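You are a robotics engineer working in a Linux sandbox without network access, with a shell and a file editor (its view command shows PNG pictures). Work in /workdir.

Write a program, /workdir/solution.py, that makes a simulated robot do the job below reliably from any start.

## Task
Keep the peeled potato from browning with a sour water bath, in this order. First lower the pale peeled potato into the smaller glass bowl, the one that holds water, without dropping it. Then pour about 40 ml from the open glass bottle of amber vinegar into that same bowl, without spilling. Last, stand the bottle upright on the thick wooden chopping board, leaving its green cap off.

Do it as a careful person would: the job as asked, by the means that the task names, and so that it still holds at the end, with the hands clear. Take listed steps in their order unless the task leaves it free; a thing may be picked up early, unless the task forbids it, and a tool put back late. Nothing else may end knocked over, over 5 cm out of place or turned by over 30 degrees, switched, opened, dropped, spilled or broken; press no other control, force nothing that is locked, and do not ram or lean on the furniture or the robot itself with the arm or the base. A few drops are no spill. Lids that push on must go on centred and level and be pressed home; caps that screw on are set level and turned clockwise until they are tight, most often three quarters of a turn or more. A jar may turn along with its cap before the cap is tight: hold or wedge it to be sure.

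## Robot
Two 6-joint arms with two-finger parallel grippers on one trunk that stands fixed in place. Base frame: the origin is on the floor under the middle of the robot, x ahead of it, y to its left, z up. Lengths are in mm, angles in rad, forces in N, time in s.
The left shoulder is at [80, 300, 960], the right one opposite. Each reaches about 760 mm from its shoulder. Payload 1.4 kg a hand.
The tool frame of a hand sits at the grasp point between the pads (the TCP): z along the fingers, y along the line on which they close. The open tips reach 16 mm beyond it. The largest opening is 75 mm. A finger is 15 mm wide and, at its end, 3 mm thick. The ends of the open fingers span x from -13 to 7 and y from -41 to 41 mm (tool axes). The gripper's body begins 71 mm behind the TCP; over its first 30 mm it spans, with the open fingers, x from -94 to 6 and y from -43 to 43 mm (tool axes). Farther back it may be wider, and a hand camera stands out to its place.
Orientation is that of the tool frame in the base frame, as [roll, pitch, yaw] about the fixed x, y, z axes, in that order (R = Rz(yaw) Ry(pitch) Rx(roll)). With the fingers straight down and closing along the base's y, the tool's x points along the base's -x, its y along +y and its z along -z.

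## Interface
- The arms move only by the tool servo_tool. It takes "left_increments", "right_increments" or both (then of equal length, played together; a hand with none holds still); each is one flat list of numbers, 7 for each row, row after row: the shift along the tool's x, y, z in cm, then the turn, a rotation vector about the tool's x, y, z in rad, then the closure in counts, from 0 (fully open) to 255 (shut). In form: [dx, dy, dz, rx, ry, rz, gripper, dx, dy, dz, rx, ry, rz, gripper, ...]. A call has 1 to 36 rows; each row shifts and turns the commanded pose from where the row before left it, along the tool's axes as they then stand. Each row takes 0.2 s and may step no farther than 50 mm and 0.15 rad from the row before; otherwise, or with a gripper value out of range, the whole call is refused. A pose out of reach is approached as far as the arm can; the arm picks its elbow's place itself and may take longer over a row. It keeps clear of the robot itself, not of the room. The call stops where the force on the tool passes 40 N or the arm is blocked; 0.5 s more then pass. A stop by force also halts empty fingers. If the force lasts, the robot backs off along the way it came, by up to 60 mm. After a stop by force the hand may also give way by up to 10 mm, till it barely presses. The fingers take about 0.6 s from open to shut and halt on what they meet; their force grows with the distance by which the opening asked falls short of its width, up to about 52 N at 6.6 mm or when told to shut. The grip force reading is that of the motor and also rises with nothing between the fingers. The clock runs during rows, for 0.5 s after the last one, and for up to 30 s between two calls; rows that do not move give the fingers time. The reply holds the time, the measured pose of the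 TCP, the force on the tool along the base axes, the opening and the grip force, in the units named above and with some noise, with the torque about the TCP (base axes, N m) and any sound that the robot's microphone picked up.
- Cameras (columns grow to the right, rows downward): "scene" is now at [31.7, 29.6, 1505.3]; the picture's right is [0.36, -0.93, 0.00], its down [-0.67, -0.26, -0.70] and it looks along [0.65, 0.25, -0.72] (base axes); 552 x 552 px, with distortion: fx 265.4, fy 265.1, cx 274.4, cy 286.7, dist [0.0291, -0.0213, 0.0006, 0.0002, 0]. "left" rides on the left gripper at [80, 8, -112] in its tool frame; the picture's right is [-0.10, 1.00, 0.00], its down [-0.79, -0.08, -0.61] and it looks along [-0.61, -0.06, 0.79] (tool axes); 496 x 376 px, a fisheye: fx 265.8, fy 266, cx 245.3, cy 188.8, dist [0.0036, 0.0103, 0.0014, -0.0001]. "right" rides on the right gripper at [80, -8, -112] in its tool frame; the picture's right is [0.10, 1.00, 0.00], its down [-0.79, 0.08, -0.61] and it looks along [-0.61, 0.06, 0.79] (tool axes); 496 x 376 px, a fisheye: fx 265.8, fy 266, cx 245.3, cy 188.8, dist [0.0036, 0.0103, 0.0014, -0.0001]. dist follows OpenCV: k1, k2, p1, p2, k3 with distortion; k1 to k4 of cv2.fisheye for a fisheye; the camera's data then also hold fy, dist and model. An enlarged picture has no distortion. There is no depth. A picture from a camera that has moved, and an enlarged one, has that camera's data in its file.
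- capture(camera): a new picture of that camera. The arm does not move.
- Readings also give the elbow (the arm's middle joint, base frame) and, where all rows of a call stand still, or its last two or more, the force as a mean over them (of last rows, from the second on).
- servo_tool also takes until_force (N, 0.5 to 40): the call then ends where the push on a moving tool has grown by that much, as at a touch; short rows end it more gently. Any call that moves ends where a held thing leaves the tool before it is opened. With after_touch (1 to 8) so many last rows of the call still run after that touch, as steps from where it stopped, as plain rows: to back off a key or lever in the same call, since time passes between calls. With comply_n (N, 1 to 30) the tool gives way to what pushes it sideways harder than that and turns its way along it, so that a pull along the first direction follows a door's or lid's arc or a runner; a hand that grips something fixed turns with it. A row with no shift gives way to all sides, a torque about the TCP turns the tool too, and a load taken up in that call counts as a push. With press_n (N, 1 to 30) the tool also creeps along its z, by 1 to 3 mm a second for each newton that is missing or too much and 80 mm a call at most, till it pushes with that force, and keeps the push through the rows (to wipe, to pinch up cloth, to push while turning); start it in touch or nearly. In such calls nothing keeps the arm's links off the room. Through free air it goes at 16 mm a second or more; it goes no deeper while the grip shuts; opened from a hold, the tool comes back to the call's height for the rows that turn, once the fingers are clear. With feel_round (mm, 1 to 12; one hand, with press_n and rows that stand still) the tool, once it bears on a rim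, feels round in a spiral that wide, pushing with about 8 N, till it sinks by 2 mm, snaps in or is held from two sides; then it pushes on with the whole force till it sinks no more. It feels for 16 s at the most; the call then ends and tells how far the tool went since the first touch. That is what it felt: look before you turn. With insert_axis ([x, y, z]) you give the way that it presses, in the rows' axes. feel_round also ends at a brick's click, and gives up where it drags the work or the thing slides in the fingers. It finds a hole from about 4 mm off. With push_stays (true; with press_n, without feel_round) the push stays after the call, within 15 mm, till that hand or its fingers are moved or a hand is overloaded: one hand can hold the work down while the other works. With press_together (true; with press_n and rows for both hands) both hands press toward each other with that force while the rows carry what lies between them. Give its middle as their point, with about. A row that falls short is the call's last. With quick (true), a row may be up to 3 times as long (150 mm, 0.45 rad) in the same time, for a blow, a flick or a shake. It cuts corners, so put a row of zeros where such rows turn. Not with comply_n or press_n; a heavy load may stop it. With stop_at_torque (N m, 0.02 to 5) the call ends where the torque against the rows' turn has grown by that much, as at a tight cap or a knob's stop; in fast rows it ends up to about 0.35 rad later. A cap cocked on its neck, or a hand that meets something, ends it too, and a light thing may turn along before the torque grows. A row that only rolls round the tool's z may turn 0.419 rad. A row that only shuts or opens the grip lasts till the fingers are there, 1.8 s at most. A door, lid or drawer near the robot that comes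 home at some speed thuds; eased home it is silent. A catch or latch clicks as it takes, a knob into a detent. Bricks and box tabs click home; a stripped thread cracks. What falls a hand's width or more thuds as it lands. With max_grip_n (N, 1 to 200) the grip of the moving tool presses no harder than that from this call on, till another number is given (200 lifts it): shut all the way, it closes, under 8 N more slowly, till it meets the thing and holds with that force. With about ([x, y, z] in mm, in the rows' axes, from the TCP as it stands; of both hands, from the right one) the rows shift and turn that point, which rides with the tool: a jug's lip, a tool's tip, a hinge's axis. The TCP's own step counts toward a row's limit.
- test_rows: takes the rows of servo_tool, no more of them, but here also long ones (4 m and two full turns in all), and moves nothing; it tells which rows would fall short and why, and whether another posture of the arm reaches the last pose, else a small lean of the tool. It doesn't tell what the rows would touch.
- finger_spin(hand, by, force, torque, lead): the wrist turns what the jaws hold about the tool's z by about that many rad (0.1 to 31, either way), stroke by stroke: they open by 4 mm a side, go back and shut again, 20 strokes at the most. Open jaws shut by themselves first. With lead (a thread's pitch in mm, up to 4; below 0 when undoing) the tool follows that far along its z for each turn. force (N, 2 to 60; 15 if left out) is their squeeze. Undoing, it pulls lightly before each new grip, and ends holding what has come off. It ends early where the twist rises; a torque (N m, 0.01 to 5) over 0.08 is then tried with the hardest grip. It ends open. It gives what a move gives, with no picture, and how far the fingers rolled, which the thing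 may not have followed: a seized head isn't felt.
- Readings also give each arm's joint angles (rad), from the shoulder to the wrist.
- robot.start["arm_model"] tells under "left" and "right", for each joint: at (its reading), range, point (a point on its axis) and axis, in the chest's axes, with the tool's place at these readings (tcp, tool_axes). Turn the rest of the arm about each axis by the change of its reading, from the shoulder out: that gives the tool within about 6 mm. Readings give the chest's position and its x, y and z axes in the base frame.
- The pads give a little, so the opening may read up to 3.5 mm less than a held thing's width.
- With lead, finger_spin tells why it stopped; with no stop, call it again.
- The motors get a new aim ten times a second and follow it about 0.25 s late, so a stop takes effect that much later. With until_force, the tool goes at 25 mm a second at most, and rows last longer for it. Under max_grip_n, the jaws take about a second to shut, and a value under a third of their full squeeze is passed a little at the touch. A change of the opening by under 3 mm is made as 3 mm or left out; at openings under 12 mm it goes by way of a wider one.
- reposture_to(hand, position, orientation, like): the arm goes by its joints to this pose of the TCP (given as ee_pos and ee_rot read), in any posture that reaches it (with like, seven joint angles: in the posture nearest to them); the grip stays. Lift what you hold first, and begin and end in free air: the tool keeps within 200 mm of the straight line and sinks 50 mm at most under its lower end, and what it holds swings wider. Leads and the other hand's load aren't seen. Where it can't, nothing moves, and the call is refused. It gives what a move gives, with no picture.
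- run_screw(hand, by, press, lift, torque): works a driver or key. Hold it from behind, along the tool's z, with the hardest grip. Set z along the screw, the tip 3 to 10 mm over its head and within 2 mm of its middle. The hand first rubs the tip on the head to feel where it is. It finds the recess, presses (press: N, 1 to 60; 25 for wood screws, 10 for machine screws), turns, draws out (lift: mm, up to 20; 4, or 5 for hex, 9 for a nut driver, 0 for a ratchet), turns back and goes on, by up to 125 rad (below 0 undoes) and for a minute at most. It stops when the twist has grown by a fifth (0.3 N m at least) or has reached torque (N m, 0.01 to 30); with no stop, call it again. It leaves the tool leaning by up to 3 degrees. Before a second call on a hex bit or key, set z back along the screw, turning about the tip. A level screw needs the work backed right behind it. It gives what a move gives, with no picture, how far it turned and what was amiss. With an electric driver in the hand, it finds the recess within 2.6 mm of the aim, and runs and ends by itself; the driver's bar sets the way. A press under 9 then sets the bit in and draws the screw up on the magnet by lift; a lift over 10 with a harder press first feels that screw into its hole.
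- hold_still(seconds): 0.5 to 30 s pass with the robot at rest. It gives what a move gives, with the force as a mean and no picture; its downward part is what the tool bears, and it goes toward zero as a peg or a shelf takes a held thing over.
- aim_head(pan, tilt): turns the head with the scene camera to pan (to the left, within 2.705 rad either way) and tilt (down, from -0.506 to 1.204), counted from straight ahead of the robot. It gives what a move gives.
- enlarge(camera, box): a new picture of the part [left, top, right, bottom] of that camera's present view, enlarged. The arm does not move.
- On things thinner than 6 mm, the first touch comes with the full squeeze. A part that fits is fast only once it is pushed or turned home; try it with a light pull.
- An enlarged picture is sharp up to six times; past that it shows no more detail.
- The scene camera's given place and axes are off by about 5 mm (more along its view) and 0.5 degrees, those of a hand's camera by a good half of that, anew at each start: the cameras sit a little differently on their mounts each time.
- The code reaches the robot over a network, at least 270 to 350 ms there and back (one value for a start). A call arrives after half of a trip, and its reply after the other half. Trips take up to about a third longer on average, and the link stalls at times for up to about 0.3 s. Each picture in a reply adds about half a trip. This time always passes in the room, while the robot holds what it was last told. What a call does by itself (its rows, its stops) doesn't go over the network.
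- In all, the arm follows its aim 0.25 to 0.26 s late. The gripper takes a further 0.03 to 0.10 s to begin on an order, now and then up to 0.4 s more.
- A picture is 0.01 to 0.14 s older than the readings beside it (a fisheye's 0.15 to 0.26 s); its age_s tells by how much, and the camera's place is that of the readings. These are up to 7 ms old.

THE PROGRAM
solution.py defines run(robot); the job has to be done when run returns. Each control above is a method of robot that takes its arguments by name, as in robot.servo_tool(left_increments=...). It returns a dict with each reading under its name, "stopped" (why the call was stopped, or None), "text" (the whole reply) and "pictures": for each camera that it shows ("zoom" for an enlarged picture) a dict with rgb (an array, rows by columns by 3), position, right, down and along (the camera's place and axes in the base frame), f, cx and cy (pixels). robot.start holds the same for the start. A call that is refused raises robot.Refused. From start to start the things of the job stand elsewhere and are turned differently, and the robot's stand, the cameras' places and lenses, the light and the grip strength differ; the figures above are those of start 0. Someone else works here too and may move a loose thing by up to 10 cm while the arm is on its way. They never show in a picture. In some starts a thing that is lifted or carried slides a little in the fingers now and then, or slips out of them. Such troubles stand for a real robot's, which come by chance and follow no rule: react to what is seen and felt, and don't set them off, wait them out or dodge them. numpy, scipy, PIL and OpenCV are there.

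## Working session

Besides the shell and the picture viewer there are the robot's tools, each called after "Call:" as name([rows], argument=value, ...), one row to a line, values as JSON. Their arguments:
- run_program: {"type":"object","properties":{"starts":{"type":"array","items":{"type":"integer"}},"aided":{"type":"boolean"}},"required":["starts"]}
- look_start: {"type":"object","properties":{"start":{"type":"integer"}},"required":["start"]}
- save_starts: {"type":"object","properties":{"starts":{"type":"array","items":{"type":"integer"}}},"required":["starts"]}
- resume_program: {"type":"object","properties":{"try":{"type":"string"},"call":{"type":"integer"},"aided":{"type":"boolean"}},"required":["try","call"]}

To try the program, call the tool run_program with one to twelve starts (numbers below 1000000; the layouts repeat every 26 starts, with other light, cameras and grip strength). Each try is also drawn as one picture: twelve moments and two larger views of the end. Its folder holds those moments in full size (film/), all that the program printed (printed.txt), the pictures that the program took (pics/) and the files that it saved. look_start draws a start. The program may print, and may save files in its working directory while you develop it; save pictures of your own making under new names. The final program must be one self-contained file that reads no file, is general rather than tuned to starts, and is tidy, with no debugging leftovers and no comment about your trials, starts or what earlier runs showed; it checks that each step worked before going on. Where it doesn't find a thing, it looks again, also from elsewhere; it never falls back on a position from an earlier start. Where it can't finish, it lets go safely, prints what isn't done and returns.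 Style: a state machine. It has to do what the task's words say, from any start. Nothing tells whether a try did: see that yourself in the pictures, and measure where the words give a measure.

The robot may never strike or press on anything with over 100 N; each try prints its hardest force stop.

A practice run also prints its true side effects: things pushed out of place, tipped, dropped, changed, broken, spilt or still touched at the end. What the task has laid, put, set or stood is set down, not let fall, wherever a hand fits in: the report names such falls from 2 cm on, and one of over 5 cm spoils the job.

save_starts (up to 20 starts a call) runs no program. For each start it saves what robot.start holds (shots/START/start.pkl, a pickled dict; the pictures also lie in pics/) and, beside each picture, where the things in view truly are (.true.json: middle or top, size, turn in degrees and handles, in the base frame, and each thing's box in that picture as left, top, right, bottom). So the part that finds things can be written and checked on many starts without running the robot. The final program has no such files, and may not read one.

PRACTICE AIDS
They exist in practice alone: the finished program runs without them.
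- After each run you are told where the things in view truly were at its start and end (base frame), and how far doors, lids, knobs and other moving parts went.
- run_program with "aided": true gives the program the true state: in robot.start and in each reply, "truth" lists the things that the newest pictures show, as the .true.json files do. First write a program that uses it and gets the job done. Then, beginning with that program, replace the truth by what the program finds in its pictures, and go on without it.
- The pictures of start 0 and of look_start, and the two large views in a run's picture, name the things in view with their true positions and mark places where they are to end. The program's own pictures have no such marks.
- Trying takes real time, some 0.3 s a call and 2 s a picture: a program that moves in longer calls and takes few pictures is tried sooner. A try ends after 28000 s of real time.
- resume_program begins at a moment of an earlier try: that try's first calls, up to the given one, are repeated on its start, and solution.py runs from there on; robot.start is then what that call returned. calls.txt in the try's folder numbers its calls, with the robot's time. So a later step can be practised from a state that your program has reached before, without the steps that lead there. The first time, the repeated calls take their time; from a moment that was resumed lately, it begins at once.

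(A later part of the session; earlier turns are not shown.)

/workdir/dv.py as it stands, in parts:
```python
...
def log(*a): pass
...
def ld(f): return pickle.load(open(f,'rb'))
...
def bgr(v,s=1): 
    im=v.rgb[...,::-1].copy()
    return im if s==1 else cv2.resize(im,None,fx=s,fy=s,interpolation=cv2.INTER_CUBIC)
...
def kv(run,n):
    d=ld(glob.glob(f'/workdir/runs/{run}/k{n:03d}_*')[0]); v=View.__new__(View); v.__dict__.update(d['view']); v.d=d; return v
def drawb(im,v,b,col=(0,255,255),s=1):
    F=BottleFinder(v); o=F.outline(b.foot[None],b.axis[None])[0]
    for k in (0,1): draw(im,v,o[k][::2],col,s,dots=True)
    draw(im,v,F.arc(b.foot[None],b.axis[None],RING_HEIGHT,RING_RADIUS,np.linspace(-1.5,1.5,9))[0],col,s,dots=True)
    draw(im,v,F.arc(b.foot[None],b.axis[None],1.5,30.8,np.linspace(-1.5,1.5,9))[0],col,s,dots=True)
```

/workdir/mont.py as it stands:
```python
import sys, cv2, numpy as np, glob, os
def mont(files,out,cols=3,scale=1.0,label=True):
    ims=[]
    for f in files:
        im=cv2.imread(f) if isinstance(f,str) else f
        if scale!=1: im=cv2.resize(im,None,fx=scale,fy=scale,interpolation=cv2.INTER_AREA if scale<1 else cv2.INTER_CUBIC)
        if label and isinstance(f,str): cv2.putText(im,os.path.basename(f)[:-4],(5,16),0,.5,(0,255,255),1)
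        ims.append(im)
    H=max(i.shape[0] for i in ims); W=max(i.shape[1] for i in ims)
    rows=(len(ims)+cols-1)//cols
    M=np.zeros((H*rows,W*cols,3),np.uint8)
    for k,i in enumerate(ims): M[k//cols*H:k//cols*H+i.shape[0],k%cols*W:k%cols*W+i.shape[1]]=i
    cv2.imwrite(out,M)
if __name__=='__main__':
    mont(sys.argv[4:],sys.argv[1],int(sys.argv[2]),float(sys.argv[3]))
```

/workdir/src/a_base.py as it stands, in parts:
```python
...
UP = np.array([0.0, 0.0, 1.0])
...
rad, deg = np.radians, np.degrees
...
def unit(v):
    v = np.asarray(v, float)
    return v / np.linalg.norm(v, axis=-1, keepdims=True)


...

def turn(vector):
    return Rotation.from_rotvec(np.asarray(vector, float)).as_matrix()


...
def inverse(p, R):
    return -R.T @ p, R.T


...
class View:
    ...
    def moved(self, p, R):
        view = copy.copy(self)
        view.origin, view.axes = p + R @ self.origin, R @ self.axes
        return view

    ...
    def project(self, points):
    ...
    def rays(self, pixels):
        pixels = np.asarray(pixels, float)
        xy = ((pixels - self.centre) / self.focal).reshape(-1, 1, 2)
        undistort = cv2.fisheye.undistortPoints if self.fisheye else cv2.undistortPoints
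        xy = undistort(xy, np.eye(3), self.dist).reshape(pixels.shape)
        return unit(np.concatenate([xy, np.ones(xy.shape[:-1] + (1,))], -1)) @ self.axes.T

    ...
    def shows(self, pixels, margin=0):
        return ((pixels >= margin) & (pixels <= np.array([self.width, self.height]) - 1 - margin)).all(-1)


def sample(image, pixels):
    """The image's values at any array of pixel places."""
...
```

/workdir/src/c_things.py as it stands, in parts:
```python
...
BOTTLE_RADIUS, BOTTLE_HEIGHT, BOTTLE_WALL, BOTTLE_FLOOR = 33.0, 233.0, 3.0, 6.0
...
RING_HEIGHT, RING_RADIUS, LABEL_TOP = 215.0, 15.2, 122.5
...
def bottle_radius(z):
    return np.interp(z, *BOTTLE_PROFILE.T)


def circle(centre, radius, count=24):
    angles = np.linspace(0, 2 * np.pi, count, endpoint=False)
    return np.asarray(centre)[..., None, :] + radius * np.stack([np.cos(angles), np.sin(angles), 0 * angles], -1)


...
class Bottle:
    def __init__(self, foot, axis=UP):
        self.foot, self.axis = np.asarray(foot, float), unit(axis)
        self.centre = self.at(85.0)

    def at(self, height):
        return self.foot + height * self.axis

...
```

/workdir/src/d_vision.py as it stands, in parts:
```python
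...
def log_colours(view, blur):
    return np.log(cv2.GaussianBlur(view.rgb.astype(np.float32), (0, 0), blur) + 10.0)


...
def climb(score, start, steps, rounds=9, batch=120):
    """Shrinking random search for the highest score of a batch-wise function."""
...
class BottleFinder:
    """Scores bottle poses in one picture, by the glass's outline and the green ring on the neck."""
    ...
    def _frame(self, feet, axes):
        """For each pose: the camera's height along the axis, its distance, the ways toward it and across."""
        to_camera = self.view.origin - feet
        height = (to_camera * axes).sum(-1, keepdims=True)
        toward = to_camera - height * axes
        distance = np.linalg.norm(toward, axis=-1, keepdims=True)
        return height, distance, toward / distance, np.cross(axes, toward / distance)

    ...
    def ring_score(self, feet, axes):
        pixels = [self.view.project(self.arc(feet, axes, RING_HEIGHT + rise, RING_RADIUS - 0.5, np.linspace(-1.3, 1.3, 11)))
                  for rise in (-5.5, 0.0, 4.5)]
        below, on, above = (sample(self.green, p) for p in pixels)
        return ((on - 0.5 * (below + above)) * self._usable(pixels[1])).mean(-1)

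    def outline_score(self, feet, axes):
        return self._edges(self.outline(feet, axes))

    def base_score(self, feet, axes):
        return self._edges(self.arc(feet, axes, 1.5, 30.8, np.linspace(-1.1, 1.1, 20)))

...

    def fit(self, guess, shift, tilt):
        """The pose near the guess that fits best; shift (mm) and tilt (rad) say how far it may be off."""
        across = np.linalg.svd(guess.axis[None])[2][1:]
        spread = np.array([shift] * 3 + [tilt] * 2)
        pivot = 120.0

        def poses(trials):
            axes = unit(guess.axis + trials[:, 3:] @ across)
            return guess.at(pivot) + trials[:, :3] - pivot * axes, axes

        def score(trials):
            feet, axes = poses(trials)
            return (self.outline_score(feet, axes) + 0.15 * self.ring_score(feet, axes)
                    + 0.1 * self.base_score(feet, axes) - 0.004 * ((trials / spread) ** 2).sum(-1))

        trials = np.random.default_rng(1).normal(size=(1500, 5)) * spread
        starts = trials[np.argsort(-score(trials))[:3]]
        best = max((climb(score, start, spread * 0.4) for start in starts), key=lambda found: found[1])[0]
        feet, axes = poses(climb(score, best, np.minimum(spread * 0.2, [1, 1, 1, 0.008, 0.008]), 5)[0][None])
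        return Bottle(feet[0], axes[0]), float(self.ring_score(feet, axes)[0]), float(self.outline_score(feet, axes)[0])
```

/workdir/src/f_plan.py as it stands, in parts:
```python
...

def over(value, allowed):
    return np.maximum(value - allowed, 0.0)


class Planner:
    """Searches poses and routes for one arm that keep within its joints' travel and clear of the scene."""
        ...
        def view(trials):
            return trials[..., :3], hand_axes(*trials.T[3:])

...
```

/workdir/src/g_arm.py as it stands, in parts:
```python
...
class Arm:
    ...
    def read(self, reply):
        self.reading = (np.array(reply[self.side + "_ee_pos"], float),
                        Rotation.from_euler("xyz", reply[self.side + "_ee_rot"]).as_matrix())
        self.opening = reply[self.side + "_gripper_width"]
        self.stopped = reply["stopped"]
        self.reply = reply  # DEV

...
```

View /workdir/dbg/a.png

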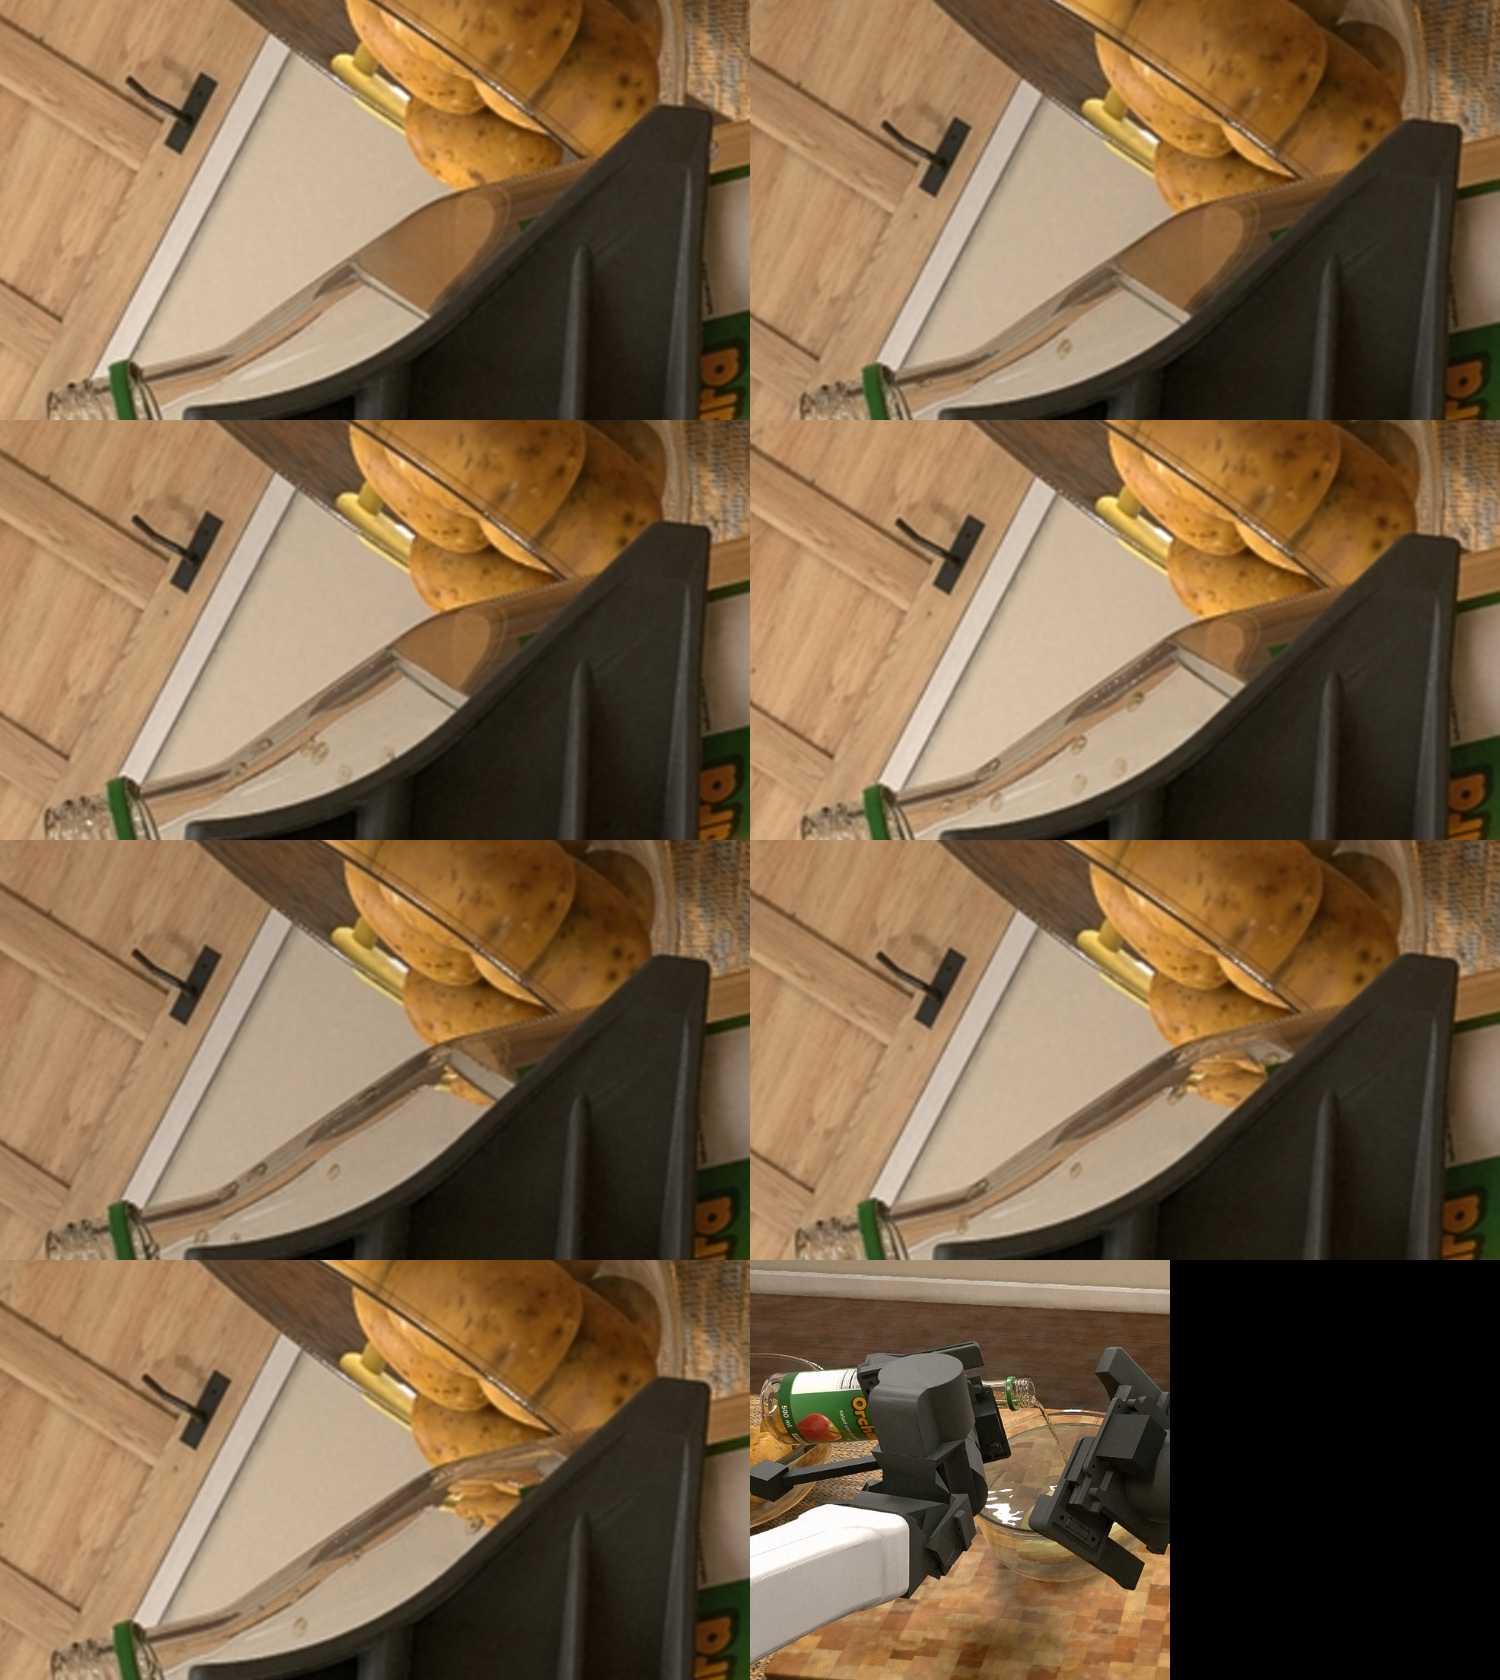

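```bash
cd /workdir; python3 - <<'E'
s=open('/workdir/src/d_vision.py').read()
a=s.index('    def fit(self, guess, shift, tilt):')
s=s[:a]+'''    def fit(self, guess, shift, tilt, depth=1.0):
        """The pose near the guess that fits best. It may be off by shift (mm) and tilt (rad), in depth by a share of that."""
        toward, across = (way[0] for way in self._frame(guess.foot[None], guess.axis[None])[2:])
        ways = np.array([guess.axis, across, toward])
        spread = np.array([shift, shift, shift * depth, tilt, tilt * depth])
        pivot = 120.0

        def poses(trials):
            axes = unit(guess.axis + trials[:, 3:] @ ways[1:])
            return guess.at(pivot) + trials[:, :3] @ ways - pivot * axes, axes

        def score(trials):
            feet, axes = poses(trials)
            return (self.outline_score(feet, axes) + 0.5 * self.ring_score(feet, axes)
                    + 0.1 * self.base_score(feet, axes) - 0.004 * ((trials / spread) ** 2).sum(-1))

        trials = np.random.default_rng(1).normal(size=(2000, 5)) * spread
        starts = trials[np.argsort(-score(trials))[:3]]
        best = max((climb(score, start, spread * 0.3) for start in starts), key=lambda found: found[1])[0]
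        feet, axes = poses(climb(score, best, np.minimum(spread * 0.2, [1, 1, 1, 0.008, 0.008]), 7)[0][None])
        return Bottle(feet[0], axes[0]), float(self.ring_score(feet, axes)[0]), float(self.outline_score(feet, axes)[0])


def find_level(view, bottle):
    """The height on a leaning bottle's axis at which the liquid's surface lies, and how clearly it shows."""
    colours = log_colours(view, 0.7)
    low = unit(bottle.axis * bottle.axis[2] - UP)
    near = np.cross(bottle.axis, low)
    near *= np.sign(near @ (view.origin - bottle.foot))
    levels, share = np.arange(85.0, 175.0, 0.2), np.linspace(0.1, 0.8, 24)
    slope = math.tan(bottle.tilt)
    z = levels[:, None] + 0 * share
    for _ in range(8):
        radius = bottle_radius(z) - BOTTLE_WALL
        z = levels[:, None] + slope * share * radius
    around = share[:, None] * low + np.sqrt(1 - share ** 2)[:, None] * near
    line = bottle.foot + z[..., None] * bottle.axis + radius[..., None] * around
    usable = np.clip((z - LABEL_TOP - 3.0) / 2.0, 0.0, 1.0)

    def step(reach):
        red, _, blue = np.moveaxis(sample(colours, view.project(line + reach * UP))
                                   - sample(colours, view.project(line - reach * UP)), -1, 0)
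        return (np.tanh(np.minimum(blue, blue - red) / 0.5) * usable).sum(-1) / (usable.sum(-1) + 2.0)

    scores = step(0.7) + step(1.5) + step(3.0)
    peak = scores.argmax()
    weights = over(step(0.7), 0.3 * step(0.7)[peak]) * (np.abs(levels - levels[peak]) < 2.5)
    log('level', levels[peak], scores[peak] / 3, scores[np.abs(levels - levels[peak]) > 6].max() / 3)  # DEV
    return float(weights @ levels / max(weights.sum(), 1e-9)), float(scores[peak] / 3.0)
'''
open('/workdir/src/d_vision.py','w').write(s)
s=open('/workdir/src/c_things.py').read()
s=s.replace('''        self.centre = self.at(85.0)
''','''        self.centre, self.tilt = self.at(85.0), math.acos(np.clip(self.axis[2], -1.0, 1.0))
''')
s=s.replace('''def circle(centre''','''def liquid_volume(level, tilt):
    """The ml in a tilted bottle whose liquid's surface cuts the axis at that height."""
    z = np.arange(BOTTLE_FLOOR + 0.25, BOTTLE_HEIGHT, 0.5)
    radius = bottle_radius(z) - BOTTLE_WALL
    cut = np.clip((z - level) / (radius * math.tan(tilt)), -1.0, 1.0)
    return float((radius ** 2 * (np.arccos(cut) - cut * np.sqrt(1 - cut ** 2))).sum() * 0.5 / 1000.0)


def circle(centre''')
open('/workdir/src/c_things.py','w').write(s)
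s=open('/workdir/src/f_plan.py').read()
s=s.replace('''def over(value, allowed):
    return np.maximum(value - allowed, 0.0)


''','')
open('/workdir/src/f_plan.py','w').write(s)
s=open('/workdir/src/a_base.py').read()
s=s.replace('''def turn(vector):''','''def over(value, allowed):
    return np.maximum(value - allowed, 0.0)


def turn(vector):''')
open('/workdir/src/a_base.py','w').write(s)
E
cat > t14.py <<'E'
from dv import *
import dv
R='011_start2'; ims=[]; seen=None; dv.log=lambda *a:print('   ',*[np.round(x,2) if not isinstance(x,str) else x for x in a],end='')
for n in (22,24,26,30,32,36,38):
    v=kv(R,n); h=ld(glob.glob(f'runs/{R}/k{n+1:03d}_*')[0]); held=Bottle(h['held']['foot'],h['held']['axis'])
    g=held.moved(*h['pose']); t0=time.time()
    if seen is None: b,ring,out=BottleFinder(v).fit(g,14.,.035,.4); seen=b.moved(*inverse(*h['pose']))
    b,ring,out=BottleFinder(v).fit(seen.moved(*h['pose']),3.,.02,.05)
    L,q=find_level(v,b); x=b.moved(*inverse(*h['pose']))
    print(' ',n,x.at(130),deg(np.cross(x.axis,held.axis)),'%.2f %.2f tilt %.1f L %.2f V %.1f  %.1fs'%(ring,out,deg(b.tilt),L,liquid_volume(L,b.tilt),time.time()-t0))
    im=bgr(v,2); drawb(im,v,b,s=2); ims.append(im[280:760,220:992])
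print(held.at(130))
mont(ims[:4],'dbg/a.png',2)
for t in range(76,92,1): print(t,round(liquid_volume(233-9.9*math.tan(rad(t-.01)) if t<90 else 1e5,rad(t-.01))),end=' | ')
print(liquid_volume(300,.01))
v=kv(R,17); g=Bottle([529.8,-136.5,921]); b,ring,out=BottleFinder(v).fit(g,7.,.025,.6); print(b.at(100)-g.at(100),deg(b.axis),ring,out)
E
python3 t14.py
```

```text
    level 135.2 0.21 0.07  22 [-27.1   0.8 -33.9] [ 0.3 -4.5 -0.7] 0.90 0.57 tilt 45.9 L 135.30 V 356.1  0.6s
    level 132.6 0.25 0.08  24 [-26.5   0.8 -34.1] [ 0.3 -4.4 -0.7] 0.89 0.60 tilt 46.7 L 132.42 V 349.0  0.4s
    level 121.2 0.2 0.07  26 [-27.8   0.6 -33.9] [ 0.3 -4.4 -0.7] 0.90 0.63 tilt 45.8 L 121.40 V 321.4  0.4s
    level 112.0 0.21 0.07  30 [-27.9   0.7 -34. ] [ 0.3 -4.3 -0.7] 0.88 0.58 tilt 46.0 L 112.12 V 296.6  0.4s
    level 103.8 0.38 0.17  32 [-28.3   0.7 -33.9] [ 0.3 -4.4 -0.7] 0.89 0.59 tilt 46.5 L 103.37 V 272.4  0.4s
    level 115.4 0.22 0.07  36 [-28.3   0.6 -33.5] [ 0.3 -4.3 -0.7] 0.88 0.62 tilt 46.6 L 115.45 V 305.5  0.4s
    level 115.6 0.19 0.05  38 [-27.6   0.7 -33.3] [ 0.3 -4.3 -0.7] 0.89 0.61 tilt 46.6 L 115.32 V 305.2  0.4s
[-28.9   0.2 -18.8]
76 408 | 77 399 | 78 388 | 79 374 | 80 358 | 81 339 | 82 317 | 83 294 | 84 270 | 85 246 | 86 221 | 87 196 | 88 171 | 89 147 | 90 392 | 91 0 | 452.01592801172495
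[ 0.9 -5.7  7.7] [ 0.1  0.8 57.3] 0.36701515316963196 0.6240050792694092
```

View /workdir/dbg/a.png

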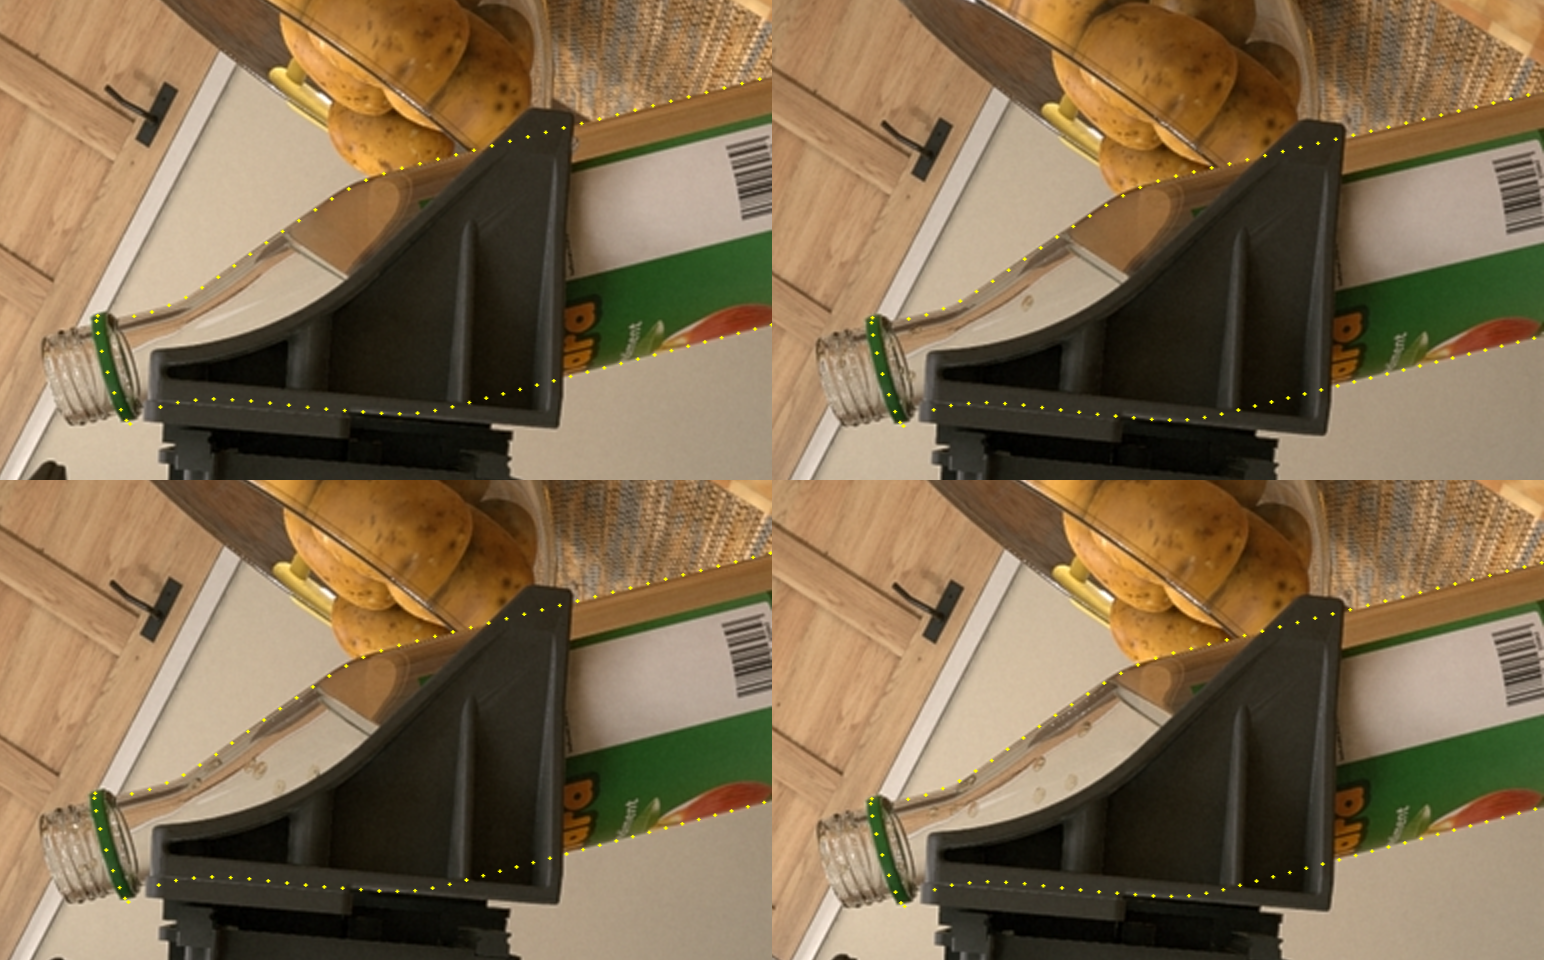

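```bash
cd /workdir; cat > t18.py <<'E'
from dv import *
R='011_start2'
v=kv(R,32); h=ld(glob.glob(f'runs/{R}/k033_*')[0]); held=Bottle(h['held']['foot'],h['held']['axis'])
g=held.moved(*h['pose']); b=BottleFinder(v).fit(g,14.,.035,.4)[0]
print(v.origin,g.at(130),b.at(130),b.at(103.4),b.axis*100)
v=kv(R,21)
for name,px in (('door edge',(198,95)),('door edge top',(165,133)),('door far',(130,60)),('cabinet',(405,180))):
    d=v.rays(np.array(px,float)); print(name,deg(math.atan2(d[1],d[0])),deg(math.asin(d[2])))
d=unit(b.at(150)-v.origin); print(deg(math.atan2(d[1],d[0])),deg(math.asin(d[2])))
v=kv(R,22); d=v.rays(np.array([(280+450/1)/2.5,(380+185)/2.5])); print('potato top',deg(math.asin(d[2])))
# finger outline in the bottle-free tool frame
p,Rr=h['pose']; v=kv(R,22); h=ld(glob.glob(f'runs/{R}/k023_*')[0]); p,Rr=h['pose']
for px in [(568,112),(530,112),(470,150),(400,220),(345,280),(290,320),(230,345),(155,352),(150,420),(555,425)]:
    d=v.rays(np.array([(px[0]+220)/2,(px[1]+280)/2])); o=Rr.T@(v.origin-p); d=Rr.T@d; y=np.sign(o[1])*36
    print((o+d*(y-o[1])/d[1]).round(),end=' ')
E
python3 t18.py; grep -n "move l" runs/011_start2/log.txt | sed -n 1,42p | cut -c1-110
```

```text
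[ 414.6   11.  1125.1] [ 483.3  312.6 1101.2] [ 477.1  315.6 1114.8] [ 459.2  322.9 1096.5] [ 67.2 -27.4  68.8]
door edge 66.60261045245326 2.65336959391416
door edge top 64.22343204693074 12.984128049131156
door far 50.35110614611951 2.5552947809259647
cabinet 113.46350980030351 -5.8307275169299695
75.72348550834073 0.6325787340845634
potato top -5.238614274206329
[  5. -36.   8.] [ -4. -36.   7.] [-18. -36.  -3.] [-34. -36. -20.] [-46. -36. -35.] [-59. -36. -46.] [-74. -36. -53.] [-92. -36. -56.] [-93. -36. -73.] [ 10. -36. -67.] 2:  move l 9 [ 263.4  477.2 1057.5] err [-1.6 -2.8 -2.5] [-0.7  1.2 -0.7] w 74.9 t 2.5
13:  move l 14 [ 408.7  222.2 1119.6] err [-1.8 -1.   6.5] [-0.5 -0.7 -0.3] w 74.9 t 16.3
18:  move l 10 [ 525.4   57.3 1047.6] err [-2.8 -0.3  6.1] [-0.8 -0.1 -0.3] w 74.9 t 20.7
19:  move l 2 [ 527.2   57.8 1040.8] err [-1.1  0.2 -0.6] [-0.1  0.6 -0.1] w 74.9 t 22.0
23:  move l 5 [ 551.5   58.8 1015.3] err [-3.4 -1.6  4.1] [-0.  -0.2  0.3] w 74.9 t 25.1
24:  move l 2 [ 553.8   59.7 1011.6] err [-1.1 -0.8  0.4] [-0.  -0.2  0.2] w 74.9 t 26.5
28:  move l 6 [577.6  67.3 985.3] err [-1.4 -0.1  0.4] [ 0.3 -0.1  0.1] w 74.9 t 30.0
29:  move l 7 [578.4  67.1 984.5] err [-0.6 -0.3 -0.3] [ 0.3 -0.   0.2] w 53.1 t 33.3
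31:  move l 2 [580.5  67.2 984.5] err [ 1.5 -0.2 -0.3] [-0.  -0.4  0.3] w 53.1 t 34.6
32:  move l 6 [ 573.8   66.3 1019.4] err [  3.2   0.1 -15.5] [ 0.6  1.7 -0.1] w 53.1 t 36.8
33:  move l 2 [ 572.5   66.4 1023.8] err [  1.9   0.2 -11.1] [ 0.4  1.1 -0.1] w 53.1 t 38.2
34:  move l 2 [ 570.7   66.8 1033.3] err [ 0.1  0.7 -1.6] [0.1 0.2 0.1] w 53.1 t 39.5
38:  move l 13 [ 582.5  218.  1096.4] err [-1.9  0.2  0.7] [ 0.3 -0.3  0.7] w 53.1 t 43.4
41:  move l 9 [ 583.3  217.7 1019.5] err [-1.1 -0.1 14.7] [ 0.1 -2.4  0.1] w 53.1 t 47.9
42:  move l 2 [ 584.5  218.  1011.4] err [0.1 0.2 6.6] [ 0.3 -1.2  0.2] w 53.1 t 49.2
43:  move l 2 [ 585.5  217.8 1008.1] err [1.1 0.  3.4] [-0.1 -0.7 -0.3] w 53.1 t 50.5
44:  move l 2 [ 585.6  217.5 1007.1] err [ 1.2 -0.3  2.3] [-0.1 -0.5 -0.2] w 53.1 t 51.8
46:  move l 5 [586.  217.7 994. ] err [ 1.6 -0.   4.3] [-0.2 -0.9 -0.4] w 53.1 t 54.7
47:  move l 2 [586.  217.7 993.5] err [ 1.6 -0.1  3.7] [-0.1 -0.7 -0. ] w 53.1 t 56.1
48:  move l 2 [584.4 218.2 992.1] err [0.  0.5 2.3] [-0.1 -0.3 -0. ] w 53.1 t 57.4
49:  move l 2 [584.3 218.1 991.6] err [-0.1  0.4  1.8] [-0.1 -0.3 -0. ] w 53.1 t 58.7
50:  move l 2 [584.3 217.8 988.3] err [-0.1  0.  -1.5] [ 0.   0.4 -0. ] w 53.1 t 60.0
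51:  move l 3 [586.5 218.5 987.8] err [ 2.1  0.7 -2. ] [-0.1 -0.1  0.2] w 53.1 t 61.5
52:  move l 5 [583.8 218.7 984.2] err [-0.6  0.9 -5.6] [0.2 0.8 0.3] w 71.0 t 63.7
53:  move l 9 [ 586.3  218.8 1073.6] err [  1.9   1.  -22.2] [0.7 3.2 0.5] w 71.0 t 66.4
54:  move l 2 [ 585.   218.5 1086.8] err [ 0.6  0.8 -8.9] [0.3 1.3 0.5] w 71.0 t 67.7
55:  move l 2 [ 584.1  217.8 1090.1] err [-0.3  0.  -5.6] [-0.1  0.7  0.1] w 71.0 t 69.0
56:  move l 1 [ 583.9  216.6 1092.9] err [-0.5 -1.2 -2.9] [-0.2  0.4 -0.1] w 74.9 t 70.6
58:  move l 18 [ 263.4  477.6 1062.6] err [-1.6 -2.4  2.6] [ 0.2 -0.9 -0.7] w 74.9 t 75.4
76:  move l 13 [ 412.9  227.2 1095.6] err [-5.2  1.1  1.3] [-0.4  0.3 -0.2] w 74.9 t 96.6
79:  move l 12 [ 411.1  -64.5 1055.6] err [-1.9 -1.5  6.5] [-0.8  0.1 -0.3] w 74.9 t 101.0
80:  move l 2 [ 411.4  -63.6 1052.7] err [-1.6 -0.6  3.6] [-0.8  0.1 -0.3] w 74.9 t 102.3
82:  move l 9 [ 494.  -122.4 1018.7] err [-2.7  0.4  4.6] [-0.3 -0.3  0.5] w 74.9 t 106.0
83:  move l 2 [ 495.4 -122.1 1017.8] err [-1.2  0.8  3.7] [-0.4 -0.1  0.1] w 74.9 t 107.3
84:  move l 2 [ 495.9 -122.4 1015.1] err [-0.7  0.5  0.9] [-0.   0.  -0.1] w 74.9 t 108.6
86:  move l 8 [ 542.8 -151.8 1015.9] err [ 0.  -1.6  1.8] [-0.1 -0.1 -0.2] w 74.9 t 112.1
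87:  move l 7 [ 543.9 -151.3 1017. ] err [ 1.1 -1.1  2.9] [-0.4 -0.1 -0.2] w 62.0 t 115.3
89:  move l 8 [ 545.7 -152.8 1019.5] err [ 2.9 -2.6  5.4] [-1.1 -0.8 -0.1] w 62.0 t 117.8
90:  move l 9 [ 520.2 -132.7 1047.7] err [  7.   -1.2 -16.4] [ 0.9  1.  -0.3] w 62.0 t 120.6
91:  move l 2 [ 514.3 -130.8 1054.1] err [  1.1   0.7 -10. ] [ 0.8  0.7 -0.2] w 62.0 t 121.9
92:  move l 2 [ 513.2 -130.1 1056.1] err [-0.   1.4 -8. ] [ 1.   1.  -0.2] w 62.0 t 123.2
93:  move l 2 [ 512.9 -131.8 1058. ] err [-0.3 -0.3 -6.1] [0.8 0.6 0.2] w 62.0 t 124.6
```

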